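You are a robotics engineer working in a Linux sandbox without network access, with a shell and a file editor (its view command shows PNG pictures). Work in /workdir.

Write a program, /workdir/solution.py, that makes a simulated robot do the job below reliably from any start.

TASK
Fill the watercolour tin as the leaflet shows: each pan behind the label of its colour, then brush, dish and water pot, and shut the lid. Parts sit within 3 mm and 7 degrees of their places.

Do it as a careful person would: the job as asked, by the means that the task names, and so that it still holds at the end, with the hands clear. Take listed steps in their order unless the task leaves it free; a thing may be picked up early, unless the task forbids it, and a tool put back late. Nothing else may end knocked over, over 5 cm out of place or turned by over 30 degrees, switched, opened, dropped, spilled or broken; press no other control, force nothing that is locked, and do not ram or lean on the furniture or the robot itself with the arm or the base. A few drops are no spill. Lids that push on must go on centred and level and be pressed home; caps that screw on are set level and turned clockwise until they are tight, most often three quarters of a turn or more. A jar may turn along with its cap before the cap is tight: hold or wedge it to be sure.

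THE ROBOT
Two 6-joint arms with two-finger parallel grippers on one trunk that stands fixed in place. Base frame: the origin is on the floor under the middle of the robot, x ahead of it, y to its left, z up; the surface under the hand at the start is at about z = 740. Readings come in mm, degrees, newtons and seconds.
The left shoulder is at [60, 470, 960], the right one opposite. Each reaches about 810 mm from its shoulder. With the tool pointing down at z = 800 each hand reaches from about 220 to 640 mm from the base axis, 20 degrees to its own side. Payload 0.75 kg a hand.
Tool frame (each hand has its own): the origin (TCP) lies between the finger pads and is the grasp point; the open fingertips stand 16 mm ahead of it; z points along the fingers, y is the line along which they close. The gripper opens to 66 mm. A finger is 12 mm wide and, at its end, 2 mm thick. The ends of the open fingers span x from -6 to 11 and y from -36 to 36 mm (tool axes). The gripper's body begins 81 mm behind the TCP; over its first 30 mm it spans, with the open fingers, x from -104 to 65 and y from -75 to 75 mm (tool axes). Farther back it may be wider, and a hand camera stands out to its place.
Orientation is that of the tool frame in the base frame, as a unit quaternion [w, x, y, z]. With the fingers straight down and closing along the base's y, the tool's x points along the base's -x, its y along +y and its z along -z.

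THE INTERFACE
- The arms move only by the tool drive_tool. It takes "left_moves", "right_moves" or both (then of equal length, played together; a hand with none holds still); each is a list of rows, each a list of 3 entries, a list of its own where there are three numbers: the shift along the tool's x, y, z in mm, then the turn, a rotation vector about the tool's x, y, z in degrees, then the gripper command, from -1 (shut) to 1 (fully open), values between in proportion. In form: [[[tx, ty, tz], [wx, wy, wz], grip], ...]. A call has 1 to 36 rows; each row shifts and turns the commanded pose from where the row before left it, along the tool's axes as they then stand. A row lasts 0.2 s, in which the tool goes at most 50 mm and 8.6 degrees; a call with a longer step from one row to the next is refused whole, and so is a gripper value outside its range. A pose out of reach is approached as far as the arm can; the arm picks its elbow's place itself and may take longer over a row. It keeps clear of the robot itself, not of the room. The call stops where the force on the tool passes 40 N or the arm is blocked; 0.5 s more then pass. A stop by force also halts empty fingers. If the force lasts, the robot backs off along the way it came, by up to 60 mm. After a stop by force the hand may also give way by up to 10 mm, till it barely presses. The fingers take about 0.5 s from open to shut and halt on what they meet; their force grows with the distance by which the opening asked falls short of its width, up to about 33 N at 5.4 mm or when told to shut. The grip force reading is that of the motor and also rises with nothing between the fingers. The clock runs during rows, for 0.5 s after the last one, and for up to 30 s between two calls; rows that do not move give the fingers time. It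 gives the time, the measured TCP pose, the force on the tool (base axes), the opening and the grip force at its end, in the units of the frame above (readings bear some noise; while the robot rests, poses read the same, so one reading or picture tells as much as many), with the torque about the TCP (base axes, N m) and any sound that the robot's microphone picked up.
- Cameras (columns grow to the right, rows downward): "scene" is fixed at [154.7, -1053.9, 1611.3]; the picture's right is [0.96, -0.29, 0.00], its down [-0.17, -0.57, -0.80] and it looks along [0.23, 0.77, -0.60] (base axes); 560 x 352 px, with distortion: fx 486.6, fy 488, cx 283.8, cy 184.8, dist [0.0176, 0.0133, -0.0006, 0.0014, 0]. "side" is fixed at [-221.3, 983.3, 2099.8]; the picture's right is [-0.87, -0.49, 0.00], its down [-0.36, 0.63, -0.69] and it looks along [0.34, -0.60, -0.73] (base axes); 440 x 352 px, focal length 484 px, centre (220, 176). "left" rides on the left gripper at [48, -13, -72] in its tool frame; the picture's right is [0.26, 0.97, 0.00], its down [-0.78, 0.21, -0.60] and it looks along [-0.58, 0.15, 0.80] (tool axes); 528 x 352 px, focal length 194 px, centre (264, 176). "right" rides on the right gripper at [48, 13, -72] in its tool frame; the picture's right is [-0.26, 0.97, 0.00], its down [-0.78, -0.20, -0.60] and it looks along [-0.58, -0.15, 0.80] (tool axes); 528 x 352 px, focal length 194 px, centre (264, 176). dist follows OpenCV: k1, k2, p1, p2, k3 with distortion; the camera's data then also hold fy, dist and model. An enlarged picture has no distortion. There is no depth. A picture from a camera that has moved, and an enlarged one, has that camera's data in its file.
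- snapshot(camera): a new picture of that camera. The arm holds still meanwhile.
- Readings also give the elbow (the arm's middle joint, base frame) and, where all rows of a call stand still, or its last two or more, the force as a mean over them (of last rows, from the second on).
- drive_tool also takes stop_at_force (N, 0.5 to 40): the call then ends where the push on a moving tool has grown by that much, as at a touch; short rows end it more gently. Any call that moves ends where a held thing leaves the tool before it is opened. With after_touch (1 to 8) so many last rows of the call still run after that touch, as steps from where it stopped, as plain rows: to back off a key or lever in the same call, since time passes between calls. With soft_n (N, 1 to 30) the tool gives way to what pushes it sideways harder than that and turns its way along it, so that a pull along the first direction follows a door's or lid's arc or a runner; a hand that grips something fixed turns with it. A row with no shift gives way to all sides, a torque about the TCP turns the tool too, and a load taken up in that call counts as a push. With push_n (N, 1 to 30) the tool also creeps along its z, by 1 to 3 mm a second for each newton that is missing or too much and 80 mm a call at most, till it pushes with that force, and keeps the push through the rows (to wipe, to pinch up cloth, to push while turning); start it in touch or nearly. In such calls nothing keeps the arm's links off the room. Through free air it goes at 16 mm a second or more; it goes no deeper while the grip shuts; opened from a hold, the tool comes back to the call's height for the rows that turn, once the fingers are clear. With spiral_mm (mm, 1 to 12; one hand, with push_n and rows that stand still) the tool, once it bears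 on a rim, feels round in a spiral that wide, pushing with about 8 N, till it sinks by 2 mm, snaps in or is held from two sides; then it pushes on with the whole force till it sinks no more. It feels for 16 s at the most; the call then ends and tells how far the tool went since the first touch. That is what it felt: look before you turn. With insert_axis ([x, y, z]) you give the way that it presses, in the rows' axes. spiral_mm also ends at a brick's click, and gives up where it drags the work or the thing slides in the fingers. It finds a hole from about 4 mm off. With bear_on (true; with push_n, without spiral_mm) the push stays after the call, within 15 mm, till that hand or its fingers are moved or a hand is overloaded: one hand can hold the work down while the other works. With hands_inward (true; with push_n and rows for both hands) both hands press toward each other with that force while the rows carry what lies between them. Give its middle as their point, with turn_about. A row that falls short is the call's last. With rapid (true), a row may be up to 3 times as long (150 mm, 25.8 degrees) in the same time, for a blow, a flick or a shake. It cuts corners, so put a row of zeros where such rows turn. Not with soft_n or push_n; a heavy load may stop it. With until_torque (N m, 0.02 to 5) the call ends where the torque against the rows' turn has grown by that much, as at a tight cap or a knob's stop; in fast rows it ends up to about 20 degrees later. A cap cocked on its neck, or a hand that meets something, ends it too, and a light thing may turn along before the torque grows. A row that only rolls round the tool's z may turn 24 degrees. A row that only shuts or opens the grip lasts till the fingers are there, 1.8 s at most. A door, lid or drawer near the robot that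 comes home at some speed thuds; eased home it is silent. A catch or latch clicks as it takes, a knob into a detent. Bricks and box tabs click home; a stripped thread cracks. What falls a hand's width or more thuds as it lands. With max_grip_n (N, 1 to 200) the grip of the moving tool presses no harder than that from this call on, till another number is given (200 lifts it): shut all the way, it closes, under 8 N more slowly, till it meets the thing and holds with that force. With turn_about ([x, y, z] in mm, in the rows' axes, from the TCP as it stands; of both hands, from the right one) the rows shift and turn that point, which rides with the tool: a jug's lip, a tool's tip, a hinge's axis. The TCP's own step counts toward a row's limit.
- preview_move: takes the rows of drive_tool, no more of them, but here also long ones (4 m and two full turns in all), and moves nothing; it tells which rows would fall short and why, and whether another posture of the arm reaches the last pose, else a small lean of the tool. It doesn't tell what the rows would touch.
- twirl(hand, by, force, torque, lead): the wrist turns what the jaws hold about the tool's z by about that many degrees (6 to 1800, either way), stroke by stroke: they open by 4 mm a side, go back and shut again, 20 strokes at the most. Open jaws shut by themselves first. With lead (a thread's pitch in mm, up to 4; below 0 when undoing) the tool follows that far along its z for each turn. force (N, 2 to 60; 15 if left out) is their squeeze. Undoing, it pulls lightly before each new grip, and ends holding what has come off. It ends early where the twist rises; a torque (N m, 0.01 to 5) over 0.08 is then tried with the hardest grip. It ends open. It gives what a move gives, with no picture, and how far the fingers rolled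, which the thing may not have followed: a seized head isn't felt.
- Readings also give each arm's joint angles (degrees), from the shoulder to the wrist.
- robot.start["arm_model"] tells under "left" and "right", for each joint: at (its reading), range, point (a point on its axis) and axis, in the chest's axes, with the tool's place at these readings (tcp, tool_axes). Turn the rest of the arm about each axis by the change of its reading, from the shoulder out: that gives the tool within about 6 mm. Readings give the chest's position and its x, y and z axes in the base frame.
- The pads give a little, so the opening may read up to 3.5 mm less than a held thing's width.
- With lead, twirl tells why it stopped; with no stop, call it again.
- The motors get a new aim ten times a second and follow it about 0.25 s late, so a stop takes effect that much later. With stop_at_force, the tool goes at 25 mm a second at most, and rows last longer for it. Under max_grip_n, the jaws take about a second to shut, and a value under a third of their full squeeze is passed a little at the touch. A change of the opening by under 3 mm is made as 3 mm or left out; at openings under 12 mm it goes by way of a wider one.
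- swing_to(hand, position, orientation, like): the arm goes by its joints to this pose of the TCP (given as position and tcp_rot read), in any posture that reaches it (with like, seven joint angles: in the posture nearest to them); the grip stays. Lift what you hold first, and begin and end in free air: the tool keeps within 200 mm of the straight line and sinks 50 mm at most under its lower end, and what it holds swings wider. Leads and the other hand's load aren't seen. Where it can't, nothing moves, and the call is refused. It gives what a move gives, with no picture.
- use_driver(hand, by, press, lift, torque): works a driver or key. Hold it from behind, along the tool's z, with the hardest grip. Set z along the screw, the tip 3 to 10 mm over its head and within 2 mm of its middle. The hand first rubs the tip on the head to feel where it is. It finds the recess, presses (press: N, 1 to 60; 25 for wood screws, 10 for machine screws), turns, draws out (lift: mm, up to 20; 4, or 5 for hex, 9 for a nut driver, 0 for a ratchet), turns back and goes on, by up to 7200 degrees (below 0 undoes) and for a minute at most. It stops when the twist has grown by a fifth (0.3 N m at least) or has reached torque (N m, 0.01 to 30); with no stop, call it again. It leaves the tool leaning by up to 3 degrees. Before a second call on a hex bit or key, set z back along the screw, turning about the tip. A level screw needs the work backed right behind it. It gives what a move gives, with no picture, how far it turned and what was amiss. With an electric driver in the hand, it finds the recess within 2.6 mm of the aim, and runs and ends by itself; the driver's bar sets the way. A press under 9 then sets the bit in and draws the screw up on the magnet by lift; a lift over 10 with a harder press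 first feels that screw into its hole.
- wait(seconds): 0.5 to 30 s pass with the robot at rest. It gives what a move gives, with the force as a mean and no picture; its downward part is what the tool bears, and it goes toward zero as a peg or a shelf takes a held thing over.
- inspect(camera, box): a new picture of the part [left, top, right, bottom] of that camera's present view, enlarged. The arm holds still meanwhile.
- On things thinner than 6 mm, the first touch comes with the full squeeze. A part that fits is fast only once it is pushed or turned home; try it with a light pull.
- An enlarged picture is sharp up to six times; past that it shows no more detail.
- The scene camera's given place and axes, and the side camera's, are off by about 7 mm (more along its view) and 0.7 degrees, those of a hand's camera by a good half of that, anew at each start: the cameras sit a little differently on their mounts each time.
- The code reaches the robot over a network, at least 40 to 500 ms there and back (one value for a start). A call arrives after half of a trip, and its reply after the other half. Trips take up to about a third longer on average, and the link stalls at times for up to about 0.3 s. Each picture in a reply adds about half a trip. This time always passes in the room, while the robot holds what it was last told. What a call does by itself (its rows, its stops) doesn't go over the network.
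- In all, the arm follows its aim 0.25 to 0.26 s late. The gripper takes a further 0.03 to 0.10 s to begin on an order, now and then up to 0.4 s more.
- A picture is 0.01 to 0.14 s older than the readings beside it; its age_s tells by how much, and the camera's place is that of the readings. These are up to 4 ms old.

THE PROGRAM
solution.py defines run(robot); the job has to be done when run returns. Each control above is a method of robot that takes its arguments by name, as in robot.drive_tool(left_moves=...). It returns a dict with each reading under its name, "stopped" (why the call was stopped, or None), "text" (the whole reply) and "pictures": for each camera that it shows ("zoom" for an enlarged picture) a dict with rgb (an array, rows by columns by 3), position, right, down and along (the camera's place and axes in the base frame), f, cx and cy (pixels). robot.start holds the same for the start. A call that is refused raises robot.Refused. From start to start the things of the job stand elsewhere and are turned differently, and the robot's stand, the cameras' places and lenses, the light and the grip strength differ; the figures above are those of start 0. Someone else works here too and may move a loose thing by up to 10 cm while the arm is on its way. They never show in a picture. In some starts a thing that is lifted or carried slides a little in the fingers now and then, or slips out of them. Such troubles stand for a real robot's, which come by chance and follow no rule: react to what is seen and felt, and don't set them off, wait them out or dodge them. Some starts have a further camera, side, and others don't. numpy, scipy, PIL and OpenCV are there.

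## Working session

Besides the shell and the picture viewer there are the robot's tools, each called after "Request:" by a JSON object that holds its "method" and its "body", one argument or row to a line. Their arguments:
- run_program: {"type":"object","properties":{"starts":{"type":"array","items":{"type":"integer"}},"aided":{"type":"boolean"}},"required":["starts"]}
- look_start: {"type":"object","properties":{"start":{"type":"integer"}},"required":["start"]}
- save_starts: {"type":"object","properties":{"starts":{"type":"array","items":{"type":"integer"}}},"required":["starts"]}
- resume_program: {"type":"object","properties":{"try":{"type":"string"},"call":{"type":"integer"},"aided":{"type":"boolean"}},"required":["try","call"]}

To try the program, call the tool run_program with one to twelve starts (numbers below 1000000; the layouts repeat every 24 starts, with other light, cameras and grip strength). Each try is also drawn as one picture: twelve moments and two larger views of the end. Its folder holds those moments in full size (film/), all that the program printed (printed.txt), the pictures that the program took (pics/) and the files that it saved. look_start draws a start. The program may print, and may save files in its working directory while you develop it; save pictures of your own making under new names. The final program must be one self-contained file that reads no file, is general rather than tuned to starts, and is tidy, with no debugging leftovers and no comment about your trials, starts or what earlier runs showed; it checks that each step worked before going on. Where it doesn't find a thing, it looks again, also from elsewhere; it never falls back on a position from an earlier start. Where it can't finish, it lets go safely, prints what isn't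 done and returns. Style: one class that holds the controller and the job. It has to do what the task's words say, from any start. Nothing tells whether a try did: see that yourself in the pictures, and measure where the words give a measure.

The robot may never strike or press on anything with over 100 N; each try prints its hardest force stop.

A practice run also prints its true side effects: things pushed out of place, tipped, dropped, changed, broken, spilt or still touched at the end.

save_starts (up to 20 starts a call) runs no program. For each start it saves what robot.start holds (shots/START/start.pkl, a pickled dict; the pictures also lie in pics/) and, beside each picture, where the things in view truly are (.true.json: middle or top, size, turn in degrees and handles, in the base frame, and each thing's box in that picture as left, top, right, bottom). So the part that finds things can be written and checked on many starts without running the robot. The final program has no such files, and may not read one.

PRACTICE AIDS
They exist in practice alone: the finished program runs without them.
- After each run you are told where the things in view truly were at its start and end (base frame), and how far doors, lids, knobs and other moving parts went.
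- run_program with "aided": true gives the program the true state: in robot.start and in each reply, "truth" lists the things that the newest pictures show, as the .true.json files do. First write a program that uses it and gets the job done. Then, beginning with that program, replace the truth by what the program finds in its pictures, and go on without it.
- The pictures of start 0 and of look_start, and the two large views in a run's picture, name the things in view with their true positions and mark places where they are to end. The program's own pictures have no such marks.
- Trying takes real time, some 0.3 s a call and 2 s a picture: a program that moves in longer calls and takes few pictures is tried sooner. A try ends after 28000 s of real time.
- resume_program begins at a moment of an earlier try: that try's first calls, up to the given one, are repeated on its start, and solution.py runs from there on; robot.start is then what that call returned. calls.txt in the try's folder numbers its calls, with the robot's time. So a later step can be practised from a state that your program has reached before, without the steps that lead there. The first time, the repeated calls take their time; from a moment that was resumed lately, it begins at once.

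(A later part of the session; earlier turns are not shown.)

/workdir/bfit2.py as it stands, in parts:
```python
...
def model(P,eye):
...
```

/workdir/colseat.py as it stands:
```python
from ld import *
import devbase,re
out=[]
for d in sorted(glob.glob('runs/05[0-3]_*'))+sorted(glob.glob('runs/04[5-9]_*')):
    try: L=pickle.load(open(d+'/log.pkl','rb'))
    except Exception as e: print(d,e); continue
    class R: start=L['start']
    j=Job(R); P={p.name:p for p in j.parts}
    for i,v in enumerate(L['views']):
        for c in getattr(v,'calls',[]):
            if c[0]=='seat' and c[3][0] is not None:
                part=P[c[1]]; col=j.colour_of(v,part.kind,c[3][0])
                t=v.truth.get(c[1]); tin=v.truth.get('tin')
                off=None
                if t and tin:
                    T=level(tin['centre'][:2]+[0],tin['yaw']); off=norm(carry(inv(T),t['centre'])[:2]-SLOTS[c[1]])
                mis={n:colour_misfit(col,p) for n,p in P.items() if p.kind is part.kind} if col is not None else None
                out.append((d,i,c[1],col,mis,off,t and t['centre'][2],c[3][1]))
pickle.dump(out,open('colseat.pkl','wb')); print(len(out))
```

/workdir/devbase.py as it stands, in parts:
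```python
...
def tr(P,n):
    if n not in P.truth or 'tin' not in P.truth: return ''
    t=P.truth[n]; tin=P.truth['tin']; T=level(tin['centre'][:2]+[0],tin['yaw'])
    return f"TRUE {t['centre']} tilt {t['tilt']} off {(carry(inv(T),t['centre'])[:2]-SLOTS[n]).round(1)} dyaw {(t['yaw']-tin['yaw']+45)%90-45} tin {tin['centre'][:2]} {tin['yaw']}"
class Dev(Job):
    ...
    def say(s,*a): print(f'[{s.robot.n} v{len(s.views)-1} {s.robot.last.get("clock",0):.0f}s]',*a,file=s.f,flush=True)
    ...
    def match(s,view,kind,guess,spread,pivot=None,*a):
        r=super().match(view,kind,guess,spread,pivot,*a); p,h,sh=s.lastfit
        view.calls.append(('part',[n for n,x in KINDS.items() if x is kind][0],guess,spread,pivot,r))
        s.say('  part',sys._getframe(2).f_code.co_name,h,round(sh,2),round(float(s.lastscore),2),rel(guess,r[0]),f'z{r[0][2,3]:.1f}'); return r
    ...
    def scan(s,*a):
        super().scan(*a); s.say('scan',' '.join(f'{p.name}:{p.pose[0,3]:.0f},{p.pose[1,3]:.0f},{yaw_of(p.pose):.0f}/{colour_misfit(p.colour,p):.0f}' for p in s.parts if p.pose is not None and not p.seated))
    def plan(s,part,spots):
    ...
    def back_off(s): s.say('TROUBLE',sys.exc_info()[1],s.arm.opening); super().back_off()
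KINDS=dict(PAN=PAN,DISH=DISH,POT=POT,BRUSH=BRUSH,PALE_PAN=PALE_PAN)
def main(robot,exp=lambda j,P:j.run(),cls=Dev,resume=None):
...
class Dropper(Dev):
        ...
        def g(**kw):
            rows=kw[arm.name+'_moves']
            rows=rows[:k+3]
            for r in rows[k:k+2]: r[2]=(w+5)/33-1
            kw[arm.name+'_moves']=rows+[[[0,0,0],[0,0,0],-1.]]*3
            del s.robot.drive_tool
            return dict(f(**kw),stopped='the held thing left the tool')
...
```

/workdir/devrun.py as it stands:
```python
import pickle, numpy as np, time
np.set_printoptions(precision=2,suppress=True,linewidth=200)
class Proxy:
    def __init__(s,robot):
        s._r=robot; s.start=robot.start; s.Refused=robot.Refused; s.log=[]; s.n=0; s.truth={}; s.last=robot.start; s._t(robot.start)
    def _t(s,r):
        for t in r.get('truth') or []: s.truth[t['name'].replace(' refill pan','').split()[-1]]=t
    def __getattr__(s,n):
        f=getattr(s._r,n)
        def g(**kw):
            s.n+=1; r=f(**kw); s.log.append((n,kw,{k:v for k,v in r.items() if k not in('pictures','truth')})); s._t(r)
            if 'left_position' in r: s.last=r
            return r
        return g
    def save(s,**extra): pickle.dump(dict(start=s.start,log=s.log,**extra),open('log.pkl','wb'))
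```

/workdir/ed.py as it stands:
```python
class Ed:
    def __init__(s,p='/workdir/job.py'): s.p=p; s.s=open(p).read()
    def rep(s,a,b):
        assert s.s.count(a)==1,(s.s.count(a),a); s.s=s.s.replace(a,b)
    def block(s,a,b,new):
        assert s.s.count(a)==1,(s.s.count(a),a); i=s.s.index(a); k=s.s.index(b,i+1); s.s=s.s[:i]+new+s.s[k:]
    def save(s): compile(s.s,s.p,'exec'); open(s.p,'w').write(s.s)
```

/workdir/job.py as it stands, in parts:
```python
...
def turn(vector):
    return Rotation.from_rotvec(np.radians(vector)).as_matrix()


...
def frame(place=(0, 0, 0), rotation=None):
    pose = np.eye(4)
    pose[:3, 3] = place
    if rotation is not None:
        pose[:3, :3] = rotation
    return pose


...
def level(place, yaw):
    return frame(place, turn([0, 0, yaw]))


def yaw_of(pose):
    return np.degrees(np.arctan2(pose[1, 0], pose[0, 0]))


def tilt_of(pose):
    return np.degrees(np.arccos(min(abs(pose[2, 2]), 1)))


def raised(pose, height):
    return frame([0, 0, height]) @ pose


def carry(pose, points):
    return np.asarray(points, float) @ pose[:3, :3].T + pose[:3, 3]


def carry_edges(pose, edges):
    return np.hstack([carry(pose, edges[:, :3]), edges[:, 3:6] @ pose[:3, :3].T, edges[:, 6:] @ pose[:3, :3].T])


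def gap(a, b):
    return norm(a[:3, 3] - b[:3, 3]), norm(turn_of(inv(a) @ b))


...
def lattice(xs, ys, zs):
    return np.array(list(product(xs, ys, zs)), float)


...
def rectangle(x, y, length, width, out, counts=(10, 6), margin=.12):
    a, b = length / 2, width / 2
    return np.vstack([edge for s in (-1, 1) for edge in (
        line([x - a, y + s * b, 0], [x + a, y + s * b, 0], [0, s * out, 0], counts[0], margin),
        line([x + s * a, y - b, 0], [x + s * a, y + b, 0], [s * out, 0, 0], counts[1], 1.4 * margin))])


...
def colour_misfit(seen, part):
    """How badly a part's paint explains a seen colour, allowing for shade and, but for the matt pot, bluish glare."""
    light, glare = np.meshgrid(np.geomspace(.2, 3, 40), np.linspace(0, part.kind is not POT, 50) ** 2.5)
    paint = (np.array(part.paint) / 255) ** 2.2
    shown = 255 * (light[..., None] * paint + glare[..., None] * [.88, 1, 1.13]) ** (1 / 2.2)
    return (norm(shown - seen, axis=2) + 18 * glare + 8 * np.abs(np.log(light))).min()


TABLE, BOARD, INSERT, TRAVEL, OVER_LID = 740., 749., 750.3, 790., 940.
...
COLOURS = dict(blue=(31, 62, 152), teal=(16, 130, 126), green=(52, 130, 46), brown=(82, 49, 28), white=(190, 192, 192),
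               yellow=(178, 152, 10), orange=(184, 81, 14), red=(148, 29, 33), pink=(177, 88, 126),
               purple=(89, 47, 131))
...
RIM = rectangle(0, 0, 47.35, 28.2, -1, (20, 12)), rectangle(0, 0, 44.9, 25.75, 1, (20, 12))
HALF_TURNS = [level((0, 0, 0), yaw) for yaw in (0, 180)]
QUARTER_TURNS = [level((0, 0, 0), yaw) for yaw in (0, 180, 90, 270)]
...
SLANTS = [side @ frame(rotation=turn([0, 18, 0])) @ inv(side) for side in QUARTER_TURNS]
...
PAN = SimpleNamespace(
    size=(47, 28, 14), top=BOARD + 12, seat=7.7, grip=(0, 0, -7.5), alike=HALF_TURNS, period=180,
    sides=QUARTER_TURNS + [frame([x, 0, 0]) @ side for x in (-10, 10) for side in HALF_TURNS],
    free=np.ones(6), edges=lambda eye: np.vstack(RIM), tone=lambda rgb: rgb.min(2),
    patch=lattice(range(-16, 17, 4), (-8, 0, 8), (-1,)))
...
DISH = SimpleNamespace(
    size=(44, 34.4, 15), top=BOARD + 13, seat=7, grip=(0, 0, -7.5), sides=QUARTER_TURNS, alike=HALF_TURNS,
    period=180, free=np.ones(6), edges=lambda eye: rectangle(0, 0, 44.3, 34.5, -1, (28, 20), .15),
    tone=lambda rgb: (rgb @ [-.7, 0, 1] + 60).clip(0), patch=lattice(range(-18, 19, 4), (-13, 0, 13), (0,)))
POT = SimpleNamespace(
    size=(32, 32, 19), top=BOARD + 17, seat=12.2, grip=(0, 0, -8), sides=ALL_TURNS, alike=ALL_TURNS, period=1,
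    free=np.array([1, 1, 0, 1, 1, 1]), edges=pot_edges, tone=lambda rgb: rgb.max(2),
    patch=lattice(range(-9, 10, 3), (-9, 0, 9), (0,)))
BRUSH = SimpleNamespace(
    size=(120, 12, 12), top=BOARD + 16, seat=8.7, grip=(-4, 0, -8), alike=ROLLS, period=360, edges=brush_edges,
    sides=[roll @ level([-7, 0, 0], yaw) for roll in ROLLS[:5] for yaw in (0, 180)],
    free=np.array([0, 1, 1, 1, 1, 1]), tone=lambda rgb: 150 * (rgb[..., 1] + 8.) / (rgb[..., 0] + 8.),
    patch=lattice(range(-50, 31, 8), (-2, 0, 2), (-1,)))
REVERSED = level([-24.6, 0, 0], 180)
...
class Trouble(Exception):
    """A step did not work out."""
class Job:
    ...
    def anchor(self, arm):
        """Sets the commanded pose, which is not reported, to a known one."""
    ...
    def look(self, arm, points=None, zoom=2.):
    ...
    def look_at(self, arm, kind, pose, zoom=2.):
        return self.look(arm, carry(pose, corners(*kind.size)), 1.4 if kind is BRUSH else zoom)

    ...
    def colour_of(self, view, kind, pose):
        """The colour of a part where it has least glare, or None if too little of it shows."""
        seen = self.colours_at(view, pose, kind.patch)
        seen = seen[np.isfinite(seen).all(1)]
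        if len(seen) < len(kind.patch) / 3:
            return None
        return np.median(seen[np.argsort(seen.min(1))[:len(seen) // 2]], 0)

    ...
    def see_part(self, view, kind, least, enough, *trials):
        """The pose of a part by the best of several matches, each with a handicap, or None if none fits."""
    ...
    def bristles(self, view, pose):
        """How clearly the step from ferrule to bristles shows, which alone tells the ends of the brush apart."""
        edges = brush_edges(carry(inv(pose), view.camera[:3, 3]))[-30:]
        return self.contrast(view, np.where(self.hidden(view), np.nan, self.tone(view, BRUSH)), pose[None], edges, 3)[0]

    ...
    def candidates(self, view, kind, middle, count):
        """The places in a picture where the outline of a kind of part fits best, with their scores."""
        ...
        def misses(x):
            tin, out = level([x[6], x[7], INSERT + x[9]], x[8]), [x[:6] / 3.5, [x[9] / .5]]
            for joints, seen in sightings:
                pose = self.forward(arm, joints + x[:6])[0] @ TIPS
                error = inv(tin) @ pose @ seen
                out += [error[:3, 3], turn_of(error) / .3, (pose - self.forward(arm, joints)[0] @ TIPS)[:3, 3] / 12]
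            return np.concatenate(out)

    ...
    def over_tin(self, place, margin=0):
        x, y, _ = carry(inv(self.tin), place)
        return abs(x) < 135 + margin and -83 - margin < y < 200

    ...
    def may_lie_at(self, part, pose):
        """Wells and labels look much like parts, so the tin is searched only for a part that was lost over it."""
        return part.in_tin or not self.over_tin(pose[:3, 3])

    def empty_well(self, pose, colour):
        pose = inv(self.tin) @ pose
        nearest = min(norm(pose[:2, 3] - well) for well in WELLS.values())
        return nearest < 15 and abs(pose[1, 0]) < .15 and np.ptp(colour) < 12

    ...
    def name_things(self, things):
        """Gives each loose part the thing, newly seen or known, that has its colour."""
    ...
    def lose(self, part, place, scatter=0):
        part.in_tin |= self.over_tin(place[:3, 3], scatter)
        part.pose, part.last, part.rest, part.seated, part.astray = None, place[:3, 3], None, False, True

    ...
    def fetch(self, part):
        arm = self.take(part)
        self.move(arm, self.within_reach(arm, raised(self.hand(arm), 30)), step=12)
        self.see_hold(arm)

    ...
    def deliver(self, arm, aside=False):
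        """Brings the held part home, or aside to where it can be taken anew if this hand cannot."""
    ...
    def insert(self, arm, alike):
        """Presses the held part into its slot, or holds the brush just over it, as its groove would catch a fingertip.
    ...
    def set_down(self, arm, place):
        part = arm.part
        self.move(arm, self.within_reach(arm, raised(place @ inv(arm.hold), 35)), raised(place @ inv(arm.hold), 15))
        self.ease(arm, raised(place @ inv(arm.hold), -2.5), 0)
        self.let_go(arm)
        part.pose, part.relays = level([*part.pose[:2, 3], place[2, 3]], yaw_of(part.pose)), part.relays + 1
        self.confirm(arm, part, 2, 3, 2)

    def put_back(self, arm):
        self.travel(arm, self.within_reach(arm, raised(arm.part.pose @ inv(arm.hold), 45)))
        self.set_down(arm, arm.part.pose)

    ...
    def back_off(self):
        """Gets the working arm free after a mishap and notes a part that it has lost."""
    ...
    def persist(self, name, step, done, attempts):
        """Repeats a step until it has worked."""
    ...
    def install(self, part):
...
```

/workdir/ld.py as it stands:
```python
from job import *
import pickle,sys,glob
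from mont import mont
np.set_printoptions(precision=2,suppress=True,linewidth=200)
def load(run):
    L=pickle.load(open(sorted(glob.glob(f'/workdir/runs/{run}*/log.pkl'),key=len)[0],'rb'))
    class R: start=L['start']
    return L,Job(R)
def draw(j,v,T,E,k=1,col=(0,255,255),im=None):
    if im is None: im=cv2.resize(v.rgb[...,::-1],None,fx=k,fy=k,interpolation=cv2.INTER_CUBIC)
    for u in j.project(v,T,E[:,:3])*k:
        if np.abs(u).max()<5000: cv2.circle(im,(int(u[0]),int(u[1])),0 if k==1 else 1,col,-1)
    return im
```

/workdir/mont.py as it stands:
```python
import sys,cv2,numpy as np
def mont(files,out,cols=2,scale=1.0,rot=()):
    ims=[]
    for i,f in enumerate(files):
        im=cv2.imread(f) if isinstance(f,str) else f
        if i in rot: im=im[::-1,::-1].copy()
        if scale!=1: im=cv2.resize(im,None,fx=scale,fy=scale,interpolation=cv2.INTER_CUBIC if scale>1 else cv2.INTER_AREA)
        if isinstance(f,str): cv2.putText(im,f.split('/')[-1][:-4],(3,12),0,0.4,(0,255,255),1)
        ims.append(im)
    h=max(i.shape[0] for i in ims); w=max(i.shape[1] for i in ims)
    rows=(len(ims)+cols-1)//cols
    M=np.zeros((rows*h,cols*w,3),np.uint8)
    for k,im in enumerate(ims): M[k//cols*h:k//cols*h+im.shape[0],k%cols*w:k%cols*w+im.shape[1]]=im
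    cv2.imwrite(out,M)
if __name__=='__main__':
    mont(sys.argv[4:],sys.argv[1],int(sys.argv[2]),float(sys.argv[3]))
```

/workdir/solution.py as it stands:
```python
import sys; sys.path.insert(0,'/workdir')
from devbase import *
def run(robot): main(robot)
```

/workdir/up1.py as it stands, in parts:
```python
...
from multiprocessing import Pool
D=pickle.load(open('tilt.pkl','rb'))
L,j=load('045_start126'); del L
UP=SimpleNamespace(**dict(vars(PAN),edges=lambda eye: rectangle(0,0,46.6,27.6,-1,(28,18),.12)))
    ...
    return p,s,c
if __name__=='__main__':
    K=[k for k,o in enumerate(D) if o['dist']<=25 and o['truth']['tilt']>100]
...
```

View /workdir/pics/m.png

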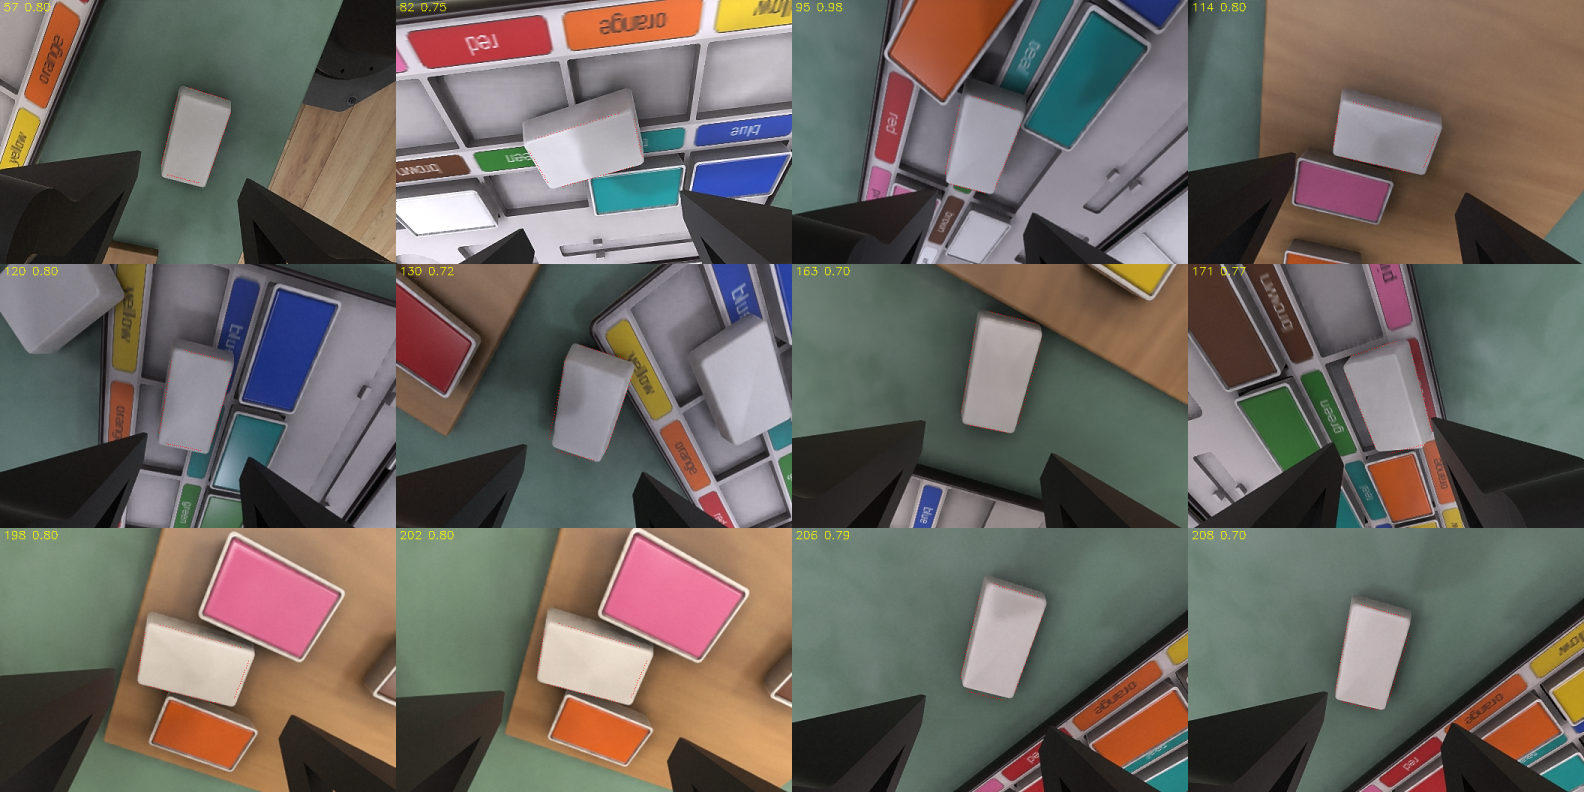

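```bash
cd /workdir; cat > up2.py <<'EOF'
from ld import *
import devbase,time
from multiprocessing import Pool
D=pickle.load(open('tilt.pkl','rb'))
L,j=load('045_start126'); del L
def mk(l,w,mode):
    def edges(eye):
        top=rectangle(0,0,l,w,-1,(28,18),.12); rim=rectangle(0,0,47.35,28.2,-1,(28,18),.12); rim[:,2]=-14
        near=((eye-top[:,:3])*top[:,6:]).sum(1)<-.1*eye[2]
        return {'top':top,'sil':np.where(near[:,None],rim,top),'far':top[~near]}[mode]
    return SimpleNamespace(**dict(vars(PAN),edges=edges))
V=[(45.5,26.5,'top'),(44.5,25.5,'top'),(45.5,26.5,'sil'),(44.5,25.5,'sil'),(43.5,24.5,'sil')]
def one(k):
    o=D[k]; g=o['guess']; g=level(g[:3,3],yaw_of(g)); v=o['view']; v.fits=[]; out=[]
    for a in V:
        UP=mk(*a)
        R=[j.match(v,UP,level([*g[:2,3],z],yaw_of(g)),[1,1,8,9,9,4]) for z in (754,763)]
        p,s=max(R,key=lambda r:r[1]); p,s=j.match(v,UP,p,[1,1,2,3,3,9]); out.append((s,p[2,3]-7-o['truth']['centre'][2]))
    return out
if __name__=='__main__':
    K=[k for k,o in enumerate(D) if o['dist']<=25 and o['truth']['tilt']>170 and k<215]
    with Pool(2) as Q: R=np.array(Q.map(one,K))
    for k,r in zip(K,R): print(k,D[k]['truth']['centre'][2],r[:,0],r[:,1].round(1))
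    print(np.median(R,0).T)
EOF
time python up2.py
```

```text
57 747.0 [0.8  0.99 0.8  1.   0.8 ] [ 2.6  8.9  2.3 -0.6  5.7]
80 747.0 [0.79 0.87 0.78 0.87 0.8 ] [1.8 7.5 1.8 7.2 6.6]
82 757.0 [0.78 0.8  0.89 0.93 0.73] [-3.3  0.2 -3.1 -0.8  1.5]
85 747.0 [0.83 0.7  0.83 0.7  0.83] [ 2.5  0.   2.6 -0.8  6.1]
95 757.0 [1.   0.99 0.8  0.99 0.71] [-4.3 -1.  -6.1 -1.1  0.5]
109 757.0 [0.99 1.   0.97 0.78 0.74] [-2.8  0.1 -2.9  0.4  3. ]
114 756.0 [0.86 1.   0.99 0.8  0.7 ] [-2.8  0.1 -3.  -2.2  2.9]
116 757.0 [1.   1.   0.96 0.95 0.75] [-2.9  0.  -2.9 -0.3  0.7]
120 757.0 [1.   1.   0.79 0.99 0.68] [-4.2 -0.9 -5.6 -1.2  0.3]
128 757.0 [1.   1.   0.97 0.97 0.79] [-3.4 -0.2 -3.3 -0.9  0.7]
161 747.0 [0.79 0.78 0.79 0.99 0.79] [ 0.4  5.4  0.2 -1.3  4.6]
163 747.0 [1. 1. 1. 1. 1.] [2.  5.7 1.8 5.7 8.7]
170 747.0 [1.  1.  1.  1.  0.7] [1.9 5.4 1.9 5.1 7.6]
196 756.0 [1.  1.  1.  1.  0.7] [3.  5.9 3.  6.  8.3]
198 756.0 [1.   1.   0.97 0.96 0.77] [-2.6  0.2 -2.7 -0.1  0.9]
201 756.0 [1.   1.   0.96 0.95 0.95] [-2.8  0.1 -3.  -0.3  1.6]
202 756.0 [0.7  1.   0.91 0.83 0.75] [-2.4  0.5 -2.4  0.3  3.2]
203 756.0 [0.7  1.   0.87 0.74 0.73] [-1.9  0.9 -1.8  1.1  3.9]
206 747.0 [1.  1.  0.7 1.  1. ] [-4.5 -0.9 -3.7 -0.9  3.1]
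207 747.0 [1.   0.8  1.   0.8  0.79] [-2.9  3.2 -2.7  3.2  8.3]
208 747.0 [1.  1.  1.  0.8 0.8] [-3.2  1.3 -3.   2.3  7.4]
209 747.0 [1.  0.8 1.  0.8 0.7] [-2.8  3.1 -2.8  3.2 -0.4]
211 747.0 [1.  1.  1.  1.  0.8] [-4.3 -0.1 -3.6 -0.9  5.7]
213 747.0 [0.79 1.   0.79 1.   1.  ] [ 2.6 -0.8  2.6 -0.8  3.4]
[[ 1.    1.    0.96  0.95  0.78]
 [-2.77  0.2  -2.75 -0.31  3.3 ]]
real	0m24.211s
user	0m41.058s
sys	0m6.081s
```

```bash
cd /workdir; cat > e1.py <<'EOF'
from ed import Ed
e=Ed()
e.block('def colour_misfit(seen, part):','TABLE, BOARD, INSERT','''def colour_misfit(seen, paint, gloss=1):
    """How badly a paint explains a seen colour, allowing for shade and for bluish glare."""
    light, glare = np.meshgrid(np.geomspace(.2, 3, 40), np.linspace(0, gloss, 50) ** 2.5)
    shown = 255 * (light[..., None] * (np.array(paint) / 255) ** 2.2 + glare[..., None] * [.88, 1, 1.13]) ** (1 / 2.2)
    return (norm(shown - seen, axis=2) + 18 * glare + 8 * np.abs(np.log(light))).min()


def tipped(width, height, angle):
    """The pose of a box that is tipped over a long edge, in its frame when level."""
    middle = (width * np.sin(np.radians(angle)) + height * np.cos(np.radians(angle))) / 2
    return frame([0, 0, middle - height], turn([angle, 0, 0])) @ frame([0, 0, height / 2])


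''')
e.block('# top: usual height when loose','DISH = Simple','''# top: usual height when loose; seat: height of the top over the insert when home; grip: where the fingertips go;
# sides: the ways it can be taken; alike: the turns it can be put down with; patch: where its colour shows;
# becomes: for a pan that does not lie upright, how it lies once it has been tipped over.
PAN = SimpleNamespace(
    size=(47, 28, 14), top=BOARD + 12, seat=7.7, grip=(0, 0, -7.5), alike=HALF_TURNS, period=180, becomes=None,
    sides=QUARTER_TURNS + [frame([x, 0, 0]) @ side for x in (-10, 10) for side in HALF_TURNS],
    free=np.ones(6), edges=lambda eye: np.vstack(RIM), tone=lambda rgb: rgb.min(2),
    patch=lattice(range(-16, 17, 4), (-8, 0, 8), (-1,)))
PALE_PAN = SimpleNamespace(**dict(vars(PAN), edges=lambda eye: RIM[0]))
PAN_ON_SIDE = SimpleNamespace(**dict(
    vars(PAN), size=(47, 14, 28), grip=(0, 0, -15), sides=QUARTER_TURNS[2:], becomes=PAN,
    alike=[half @ tipped(14, 28, 60) for half in HALF_TURNS],
    edges=lambda eye: carry_edges(frame([0, 7, -14], turn([-90, 0, 0])), np.vstack(RIM))))
UPTURNED_PAN = SimpleNamespace(**dict(
    vars(PAN), grip=(0, 0, -9.5), sides=QUARTER_TURNS[2:], becomes=PAN_ON_SIDE,
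    alike=[half @ tipped(28, 14, 78) @ other for half, other in product(HALF_TURNS, HALF_TURNS)],
    edges=lambda eye: rectangle(0, 0, 44.5, 25.5, -1, (28, 18))))
''')
e.rep('''    period=180, free=np.ones(6), edges=lambda eye: rectangle(0, 0, 44.3''','''    period=180, becomes=None, free=np.ones(6), edges=lambda eye: rectangle(0, 0, 44.3''')
e.rep('''    free=np.array([1, 1, 0, 1, 1, 1]), edges''','''    becomes=None, free=np.array([1, 1, 0, 1, 1, 1]), edges''')
e.rep('''    free=np.array([0, 1, 1, 1, 1, 1]), tone''','''    becomes=None, free=np.array([0, 1, 1, 1, 1, 1]), tone''')
e.rep('''    def in_sight(self, view, mask''','''    @staticmethod
    def misfit(colour, part, upright=True):
        """How badly a colour suits a part. The pot is matt, and a pan gone astray may show its white bottom."""
        misfit = colour_misfit(colour, part.paint, part.kind is not POT)
        if part.kind is PAN and part.astray and not upright:
            return min(misfit, colour_misfit(colour, COLOURS['white']) + 10)
        return misfit

    def in_sight(self, view, mask''')
e.rep('''        there = hits >= 40 and share > least and colour is not None and colour_misfit(colour, part) < 30
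''','''        there = (hits >= 40 and share > least and colour is not None and self.misfit(colour, part) < 30
                 and np.ptp(colour) > min(np.ptp(part.paint) - 9, 7))
''')
e.block('''        for model, kind, count, least in ((PAN, PAN, 14, .42)''','''        things, taken = []''','''        for model, kind, count, least in ((PAN, PAN, 14, .42), (PALE_PAN, PAN, 20, .75), (UPTURNED_PAN, PAN, 20, .7),
                                          (DISH, DISH, 5, .72), (POT, POT, 4, .62), (BRUSH, BRUSH, 2, .62)):
            owners = [part for part in loose if part.kind is kind and (part.astray or not model.becomes)]
            for pose, score in self.candidates(view, model, middle, count) if owners else ():
                colour = self.colour_of(view, kind, pose) if score > least else None
                if colour is not None and not self.empty_well(pose, colour) and any(
                        self.misfit(colour, part, False) < 21 and self.may_lie_at(part, pose) for part in owners):
                    found.append(SimpleNamespace(kind=kind, pose=pose, colour=colour, trust=1.2, doubt=20 - 20 * score))
''')
e.rep('''    def name_things(self, things):
        """Gives each loose part the thing, newly seen or known, that has its colour."""''','''    def name_things(self, things, upright=None):
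        """Gives each loose part the thing, newly seen or known, that has its colour; one may be known to be upright."""''')
e.rep('thing.trust * colour_misfit(thing.colour, part)','thing.trust * self.misfit(thing.colour, part, thing is upright)')
e.rep('''        part.in_tin |= self.over_tin(place[:3, 3], scatter)
''','''        part.kind = PAN if part.kind.becomes else part.kind
        part.in_tin |= self.over_tin(place[:3, 3], scatter)
''')
e.rep('''float(np.abs(hold[1, :2]) @ kind.size[:2]) if kind in (PAN, DISH) else kind.size[1]''','''kind.size[1] if kind is POT or kind is BRUSH else float(np.abs(hold[1, :2]) @ kind.size[:2])''')
e.rep('''        options = []
        for cost, place, home in [(1000 * aside, self.tin @ part.slot, True)] + [(*spot, False) for spot in spots]:
''','''        options, homes = [], [] if part.kind.becomes else [(1000 * aside, self.tin @ part.slot, True)]
        for cost, place, home in homes + [(*spot, False) for spot in spots]:
''')
e.rep('''            arm.grip, before = opening / 33 - 1, part.pose
''','''            arm.grip, kind, before = opening / 33 - 1, part.kind, part.pose
''')
e.rep('''            if tilt_of(inv(before) @ part.pose) < 7:
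''','''            if part.kind is kind and tilt_of(inv(before) @ part.pose) < 7:
''')
e.block('''    def confirm(self, arm, part, yaw''','''    def check_grip''','''    def see_loose(self, view, part, yaw, shift, height):
        """The pose of a loose part, or None. One that has gone astray may lie aslant."""
        kind, flat = part.kind, level(part.pose[:3, 3], yaw_of(part.pose))
        tilt = .3 + min(tilt_of(part.pose), 14 if part.astray else 2)
        trials = [(0, part.pose, [tilt, tilt, yaw, shift, shift, height]),
                  (.03, raised(flat, TABLE + kind.size[2] - flat[2, 3]), [.3, .3, 8, 9, 9, 2]),
                  (.12, part.pose, [6, 6, 8, 9, 9, 5])]
        if part.astray and kind is not BRUSH and not kind.becomes:
            trials += [(.12, flat @ slant, [14, 14, 10, 7, 7, 6]) for slant in SLANTS]
        pose = self.see_part(view, kind, .68 if kind is UPTURNED_PAN else .56,
                             .96 if kind is BRUSH else .85 if part.astray else .6, *trials)
        return None if pose is None or self.over_tin(pose[:3, 3]) and pose[2, 3] < INSERT + kind.seat - 4 else pose

    def confirm(self, arm, part, *spread):
        """Measures a loose part from close by and checks its colour, and which way round it lies."""
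        view = self.look_at(arm, part.kind, part.pose)
        pose = self.see_loose(view, part, *spread)
        if pose is None and part.kind is PAN and part.astray and np.ptp(part.colour) < 15:
            part.kind = UPTURNED_PAN
            pose = self.see_loose(view, part, *spread)
        kind = part.kind
        colour = None if pose is None else self.colour_of(view, kind, pose)
        if pose is None or colour is not None and self.empty_well(pose, colour):
            part.misses.append(part.pose)
            self.lose(part, part.pose if part.last is None else frame(part.last))
            raise Trouble('it is not where it was')
        part.pose = pose
        if kind is BRUSH and self.bristles(view, pose @ REVERSED) > max(self.bristles(view, pose), 0) + .12:
            part.pose = pose @ REVERSED
            raise Trouble('it lies the other way round')
        if colour is not None and kind is PAN:
            thing = SimpleNamespace(kind=PAN, pose=pose, colour=colour, trust=1.6, doubt=0)
            self.name_things([thing], thing)
            if part.pose is not pose:
                raise Trouble('the pan that was taken for it has another colour')

''')
e.rep('''                return self.set_down(arm, level([*carry(self.tin, (inv(self.tin) @ place)[:3, 3])[:2], place[2, 3]], 0)
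                                     @ frame(rotation=place[:3, :3]))
''','''                return self.set_down(arm, place)
''')
e.rep('''        part.pose, part.relays = level([*part.pose[:2, 3], place[2, 3]], yaw_of(part.pose)), part.relays + 1
        self.confirm(arm, part, 2, 3, 2)
''','''        if part.kind.becomes and tilt_of(place) > 45:
            middle, (x, y, _) = carry(part.pose, [0, 0, -part.kind.size[2] / 2]), part.pose[:3, 2]
            part.kind = part.kind.becomes
            part.pose = level([*middle[:2] + 5 * np.array([x, y]), TABLE + part.kind.size[2]],
                              np.degrees(np.arctan2(x, -y)))
        else:
            part.pose, part.relays = level([*part.pose[:2, 3], place[2, 3]], yaw_of(part.pose)), part.relays + 1
            self.confirm(arm, part, 2, 3, 2)
''')
e.rep('''        if part.last is not None and self.over_tin(part.last, 20):
''','''        if part.last is not None and self.over_tin(part.last, 20) and not part.kind.becomes:
''')
e.save()
EOF
python e1.py; awk 'length>120' job.py; sed -i 's/colour_misfit(p.colour,p)/s.misfit(p.colour,p)/; s/^KINDS=dict(PAN=PAN,/KINDS=dict(PAN=PAN,UP=UPTURNED_PAN,SIDE=PAN_ON_SIDE,/' devbase.py; sed -i 's/colour_misfit(col,p)/j.misfit(col,p)/' colseat.py
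```

```text
(no output)
```

```bash
cd /workdir; cat > e1.py <<'EOF'
from ed import Ed
e=Ed()
e.rep('''    @staticmethod
    def missed_at(part, pose):
        return any(gap(pose, miss)[0] < 18 for miss in part.misses)

''','''    def doubtful(self, part, thing):
        """Whether a part was already missed where a thing is seen, or the thing may be an empty well."""
        return any(gap(thing.pose, miss)[0] < 18 for miss in part.misses) or self.empty_well(thing.pose, thing.colour)

''')
e.rep('''                if colour is not None and not self.empty_well(pose, colour) and any(
                        self.misfit(colour, part, False) < 21 and self.may_lie_at(part, pose) for part in owners):
''','''                if colour is not None and any(self.misfit(colour, part, False) < 21 and self.may_lie_at(part, pose)
                                              for part in owners):
''')
e.rep('12 * self.missed_at(part, thing.pose)','12 * self.doubtful(part, thing)')
e.rep('not self.missed_at(part, part.pose)','not self.doubtful(part, part)')
e.rep('''(things[k].pose, things[k].colour) if k < len(things) else (None, None)''','''(things[k].pose, things[k].colour) if k < len(things) else (None, part.colour)''')
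e.rep('''pose=None, colour=None, last=None, rest=None, misses=[], blocked=[], seated=False,
                                      astray=False''','''pose=None, colour=paint, last=None, rest=None, misses=[], blocked=[],
                                      seated=False, astray=False''')
e.rep('''        if pose is None or colour is not None and self.empty_well(pose, colour):
''','''        if pose is None or kind is UPTURNED_PAN and (colour is None or self.empty_well(pose, colour)):
''')
e.save()
EOF
python e1.py; awk 'length>120' job.py; python colseat.py; cat > /tmp/c.py <<'EOF'
import pickle,numpy as np
O=pickle.load(open('colseat.pkl','rb'))
good=[o for o in O if o[5] is not None and o[5]<5]
print(len(good),sum(o[3] is None for o in good),sum(o[3] is not None and (o[4][o[2]]>=30 or o[2] not in('white','pot') and np.ptp(o[3])<=7) for o in good))
EOF
python /tmp/c.py
cat > dev/exp_flip.py <<'EOF'
import sys; sys.path.insert(0,'/workdir')
from devbase import *
import job
class D(Dev):
    limit=9000
    def find(s,part):
        super().find(part); s.say('FOUND',part.name,part.pose[:3,3].round(),round(yaw_of(part.pose)),tr(s.robot,part.name))
    def set_down(s,arm,place):
        p=arm.part; super().set_down(arm,place); s.look(arm); s.say('SETDOWN',p.name,p.pose[:3,3].round(),round(yaw_of(p.pose)),tr(s.robot,p.name),s.robot.truth.get(p.name,{}).get('yaw'))
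def overturn(j,part):
    """practice only: turns a pan face down with the same two tipping steps"""
    side=SimpleNamespace(**dict(vars(PAN_ON_SIDE),becomes=UPTURNED_PAN,edges=lambda eye: carry_edges(frame([0,7,-14],turn([-90,0,0])),UPTURNED_PAN.edges(eye))))
    KINDS['S2']=side
    first=SimpleNamespace(**dict(vars(UPTURNED_PAN),becomes=side,edges=PAN.edges,grip=PAN.grip)); KINDS['F']=first
    part.kind=first
    for _ in range(2): j.fetch(part); j.deliver(j.arm)
    j.lose(part,part.pose); part.tries=1
def exp(j,P):
    for arm in j.arms: j.anchor(arm)
    j.persist('prep',j.prepare,lambda:j.ready,3)
    for part in [j.parts[k] for k in (0,2,4,7,9)]:
        j.tag=part.name; j.say('OVERTURN',part.name)
        try: overturn(j,part)
        except Trouble as e: j.say('OVERTURN FAILED',e); j.back_off(); j.lose(part,frame(part.last) if part.last is not None else part.pose)
        ok=j.persist(part.name,lambda:j.install(part),lambda:part.seated,9)
        j.say('RESULT',part.name,ok,part.tries,tr(P,part.name))
        if j.arm.part: j.persist('x',lambda:j.put_back(j.arm),lambda:not j.arm.part,2)
        if not ok: break
def run(robot):
    job.print=lambda *a:None
    main(robot,exp,D)
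EOF
cp dev/exp_flip.py solution.py
```

```text
runs/050_start148 [Errno 2] No such file or directory: 'runs/050_start148/log.pkl'
1111
1093 15 0
```

Request:
{"method": "run_program", "body": {
  "starts": [219,220],
  "aided": true
}}

```text
start 219: the program ran to its end; ended at 362 s after 150 calls; force stops 0; side effects: none; picture: runs/055_start219/film.png
truly, at the start (base frame, mm): watercolour tin middle [425.0, -3.0, 747.0], turned -100.0 degrees; teal refill pan middle [393.0, 298.0, 756.0], turned -87.0 degrees; red refill pan middle [398.0, 214.0, 756.0], turned -87.0 degrees; white refill pan middle [446.0, 299.0, 756.0], turned 98.0 degrees; yellow refill pan middle [460.0, 218.0, 756.0], turned -87.0 degrees; brown refill pan middle [517.0, 305.0, 756.0], turned -87.0 degrees; pink refill pan middle [522.0, 221.0, 756.0], turned -87.0 degrees; blue refill pan middle [579.0, 309.0, 756.0], turned -87.0 degrees; orange refill pan middle [580.0, 242.0, 756.0], turned 10.0 degrees; green refill pan middle [373.0, -216.0, 756.0], turned -93.0 degrees; purple refill pan middle [369.0, -300.0, 756.0], turned -93.0 degrees; travel brush middle [557.0, -262.0, 760.0], turned -2.0 degrees; small blue dish middle [471.0, -208.0, 756.0], turned 155.0 degrees; little water pot middle [457.0, -304.0, 758.0], turned -93.0 degrees; pan board middle [488.0, 261.0, 744.0], turned -87.0 degrees; watercolour tin lid middle [569.0, -30.0, 802.0], turned to 135.0 degrees (shut 0.0, open 135.0)
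truly, at the end (base frame, mm): watercolour tin middle [506.0, -22.0, 747.0], turned -95.0 degrees; teal refill pan middle [393.0, 298.0, 756.0], turned -87.0 degrees; red refill pan middle [398.0, 214.0, 756.0], turned -87.0 degrees; white refill pan middle [446.0, 299.0, 756.0], turned 98.0 degrees; yellow refill pan middle [460.0, 218.0, 756.0], turned -87.0 degrees; brown refill pan middle [517.0, 305.0, 756.0], turned -87.0 degrees; pink refill pan middle [522.0, 221.0, 756.0], turned -87.0 degrees; blue refill pan middle [337.0, 134.0, 754.0], turned -101.0 degrees; orange refill pan middle [580.0, 242.0, 756.0], turned 10.0 degrees; green refill pan middle [373.0, -216.0, 756.0], turned -93.0 degrees; purple refill pan middle [369.0, -300.0, 756.0], turned -93.0 degrees; travel brush middle [557.0, -262.0, 760.0], turned -2.0 degrees; small blue dish middle [471.0, -208.0, 756.0], turned 155.0 degrees; little water pot middle [457.0, -304.0, 758.0], turned -93.0 degrees; watercolour tin lid middle [651.0, -34.0, 802.0], turned to 135.0 degrees (shut 0.0, open 135.0); pan board middle [488.0, 261.0, 744.0], turned -87.0 degrees
truly, parts that move: watercolour tin lid turns from 0 (shut) to 135 (open) degrees: 135 at the start, 135 to 135 on the way, 135 at the end
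real 199s cpu 99s

start 220: the program ran to its end; ended at 676 s after 343 calls; force stops 0; side effects: none; picture: runs/055_start220/film.png
truly, at the start (base frame, mm): watercolour tin middle [435.0, -159.0, 747.0], turned -88.0 degrees; teal refill pan middle [317.0, 168.0, 756.0], turned -55.0 degrees; red refill pan middle [312.0, 84.0, 756.0], turned -103.0 degrees; white refill pan middle [392.0, 152.0, 756.0], turned -103.0 degrees; yellow refill pan middle [373.0, 70.0, 756.0], turned -103.0 degrees; brown refill pan middle [452.0, 138.0, 756.0], turned -103.0 degrees; pink refill pan middle [433.0, 56.0, 756.0], turned -103.0 degrees; blue refill pan middle [527.0, 131.0, 756.0], turned -53.0 degrees; orange refill pan middle [493.0, 42.0, 756.0], turned -103.0 degrees; green refill pan middle [391.0, -365.0, 756.0], turned -93.0 degrees; purple refill pan middle [387.0, -449.0, 756.0], turned -93.0 degrees; travel brush middle [575.0, -412.0, 760.0], turned -2.0 degrees; small blue dish middle [479.0, -370.0, 756.0], turned -93.0 degrees; little water pot middle [461.0, -438.0, 758.0], turned -100.0 degrees; pan board middle [412.0, 104.0, 744.0], turned -103.0 degrees; watercolour tin lid middle [581.0, -153.0, 802.0], turned to 135.0 degrees (shut 0.0, open 135.0)
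truly, at the end (base frame, mm): watercolour tin middle [452.0, -184.0, 747.0], turned -88.0 degrees; teal refill pan middle [317.0, 168.0, 756.0], turned -55.0 degrees; red refill pan middle [405.0, -186.0, 751.0], turned -87.0 degrees; white refill pan middle [455.0, -285.0, 751.0], turned -88.0 degrees; yellow refill pan middle [373.0, 70.0, 756.0], turned -103.0 degrees; brown refill pan middle [452.0, 138.0, 756.0], turned -103.0 degrees; pink refill pan middle [433.0, 56.0, 756.0], turned -103.0 degrees; blue refill pan middle [445.0, -82.0, 751.0], turned -88.0 degrees; orange refill pan middle [493.0, 42.0, 756.0], turned -103.0 degrees; green refill pan middle [450.0, -184.0, 751.0], turned -88.0 degrees; purple refill pan middle [409.0, -287.0, 751.0], turned -88.0 degrees; travel brush middle [575.0, -412.0, 760.0], turned -2.0 degrees; small blue dish middle [479.0, -370.0, 756.0], turned -93.0 degrees; little water pot middle [462.0, -438.0, 758.0], turned -101.0 degrees; brush board middle [482.0, -412.0, 749.0], turned -93.0 degrees; watercolour tin lid middle [597.0, -178.0, 802.0], turned to 135.0 degrees (shut 0.0, open 135.0)
truly, parts that move: watercolour tin lid turns from 0 (shut) to 135 (open) degrees: 135 at the start, 135 to 135 on the way, 135 at the end
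real 284s cpu 61s
```

```bash
cd /workdir; cp job.py dev/job_v15.py; wc -l job.py; grep -E "OVERTURN|SETDOWN|FOUND|RESULT|TROUBLE| plan " runs/055_start219/trace.txt | head -100
```

```text
1405 job.py
[40 v17 84s] OVERTURN blue
[40 v17 84s]  plan 0 240 None None 0.0s
[40 v17 84s]  plan 55 133.1 ('left', 40, 90) 59.00000000000001 0.2s
[58 v23 118s] SETDOWN blue [345. 134. 768.] 79 TRUE [337.0, 134.0, 754.0] tilt 90 off [ -17.8 -108.7] dyaw -1.0 tin [425.0, -3.0] -100.0 -101.0
[58 v23 118s]  plan 0 240 None None 0.1s
[58 v23 118s]  plan 68 97.3 ('left', 40, 90) 59.0 0.2s
[60 v24 123s]  plan 0 240 None None 0.1s
[60 v24 123s]  plan 68 83.3 ('left', 40, 90) 59.0 0.1s
[67 v26 135s] OVERTURN FAILED it is not properly in the fingers
[67 v26 135s] TROUBLE it is not properly in the fingers 0.0
[72 v27 143s] FOUND blue [466.  91. 761.] 87 TRUE [337.0, 134.0, 754.0] tilt 90 off [ -38.9 -180.2] dyaw -6.0 tin [506.0, -22.0] -95.0
[72 v27 143s]  plan 0 5.4 ('left', 0, 0) 35.00000000000001 0.0s
[74 v28 150s]  plan 0 240 None None 0.0s
[74 v28 150s]  plan 55 134.5 ('left', 40, 90) 54.00000000000001 0.1s
[76 v29 156s] TROUBLE it is not where it was 53.8
[80 v30 163s] FOUND blue [461.  41. 761.] 84 TRUE [337.0, 134.0, 754.0] tilt 90 off [ -38.9 -180.2] dyaw -6.0 tin [506.0, -22.0] -95.0
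[80 v30 163s]  plan 0 17.0 ('left', 8, 0) 35.000000000000014 0.0s
[82 v31 170s]  plan 0 240 None None 0.0s
[82 v31 170s]  plan 55 133.9 ('left', 40, 90) 54.00000000000001 0.1s
[84 v32 176s] TROUBLE it is not where it was 53.8
[88 v33 182s] FOUND blue [500. -12. 761.] 87 TRUE [337.0, 134.0, 754.0] tilt 90 off [ -38.9 -180.2] dyaw -6.0 tin [506.0, -22.0] -95.0
[88 v33 182s]  plan 0 169.5 ('right', 40, 180) 35.0 0.1s
[88 v33 182s]  plan 55 126.1 ('right', 25, 180) 35.0 0.1s
[91 v34 196s]  plan 0 240 None None 0.0s
[91 v34 196s]  plan 55 179.1 ('right', 40, 90) 54.00000000000001 0.0s
[95 v36 205s] TROUBLE it is not where it was 54.0
[100 v37 217s] FOUND blue [504.  38. 761.] 87 TRUE [337.0, 134.0, 754.0] tilt 90 off [ -38.9 -180.2] dyaw -6.0 tin [506.0, -22.0] -95.0
[100 v37 217s]  plan 0 93.0 ('left', 20, 90) 54.000000000000014 0.1s
[100 v37 217s]  plan 55 93.1 ('left', 20, 90) 54.000000000000014 0.1s
[102 v38 226s] TROUBLE the pan that was taken for it has another colour 53.8
[106 v39 234s] FOUND blue [457.  -4. 761.] 84 TRUE [337.0, 134.0, 754.0] tilt 90 off [ -38.9 -180.2] dyaw -6.0 tin [506.0, -22.0] -95.0
[106 v39 234s]  plan 0 36.0 ('left', 20, 0) 35.000000000000014 0.1s
[106 v39 234s]  plan 55 45.7 ('left', 25, 0) 35.00000000000001 0.1s
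[108 v40 241s]  plan 0 240 None None 0.0s
[108 v40 241s]  plan 55 142.3 ('right', 40, 90) 54.00000000000001 0.1s
[111 v41 253s] TROUBLE it is not where it was 54.0
[120 v44 279s] FOUND blue [499. -62. 761.] 87 TRUE [337.0, 134.0, 754.0] tilt 90 off [ -38.9 -180.2] dyaw -6.0 tin [506.0, -22.0] -95.0
[120 v44 279s]  plan 0 185.9 ('right', 40, 180) 35.0 0.1s
[120 v44 279s]  plan 55 116.4 ('right', 8, 180) 35.00000000000001 0.1s
[123 v45 292s]  plan 0 240 None None 0.0s
[123 v45 292s]  plan 55 191.7 ('right', 40, 90) 54.00000000000001 0.1s
[127 v47 302s] TROUBLE it is not where it was 54.0
[132 v48 313s] FOUND blue [502.  39. 761.] 90 TRUE [337.0, 134.0, 754.0] tilt 90 off [ -38.9 -180.2] dyaw -6.0 tin [506.0, -22.0] -95.0
[132 v48 313s]  plan 0 88.7 ('left', 20, 90) 54.000000000000014 0.1s
[132 v48 313s]  plan 55 106.8 ('left', 25, 90) 54.00000000000001 0.1s
[134 v49 322s] TROUBLE the pan that was taken for it has another colour 53.8
[138 v50 329s] FOUND blue [506.  38. 761.] 84 TRUE [337.0, 134.0, 754.0] tilt 90 off [ -38.9 -180.2] dyaw -6.0 tin [506.0, -22.0] -95.0
[138 v50 329s]  plan 0 91.1 ('left', 20, 90) 54.000000000000014 0.1s
[138 v50 329s]  plan 55 104.9 ('left', 25, 90) 54.00000000000001 0.1s
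[140 v51 339s] TROUBLE the pan that was taken for it has another colour 53.8
[144 v52 346s] FOUND blue [502.  39. 761.] 84 TRUE [337.0, 134.0, 754.0] tilt 90 off [ -38.9 -180.2] dyaw -6.0 tin [506.0, -22.0] -95.0
[144 v52 346s]  plan 0 79.3 ('left', 20, 90) 54.000000000000014 0.1s
[144 v52 346s]  plan 55 77.4 ('left', 20, 90) 54.000000000000014 0.1s
[146 v53 355s]  plan 0 240 None None 0.0s
[146 v53 355s]  plan 55 193.8 ('left', 35, 90) 54.00000000000001 0.1s
[148 v54 359s] TROUBLE it is not where it was 53.8
[150 v54 362s] RESULT blue False 9 TRUE [337.0, 134.0, 754.0] tilt 90 off [ -38.9 -180.2] dyaw -6.0 tin [506.0, -22.0] -95.0
```

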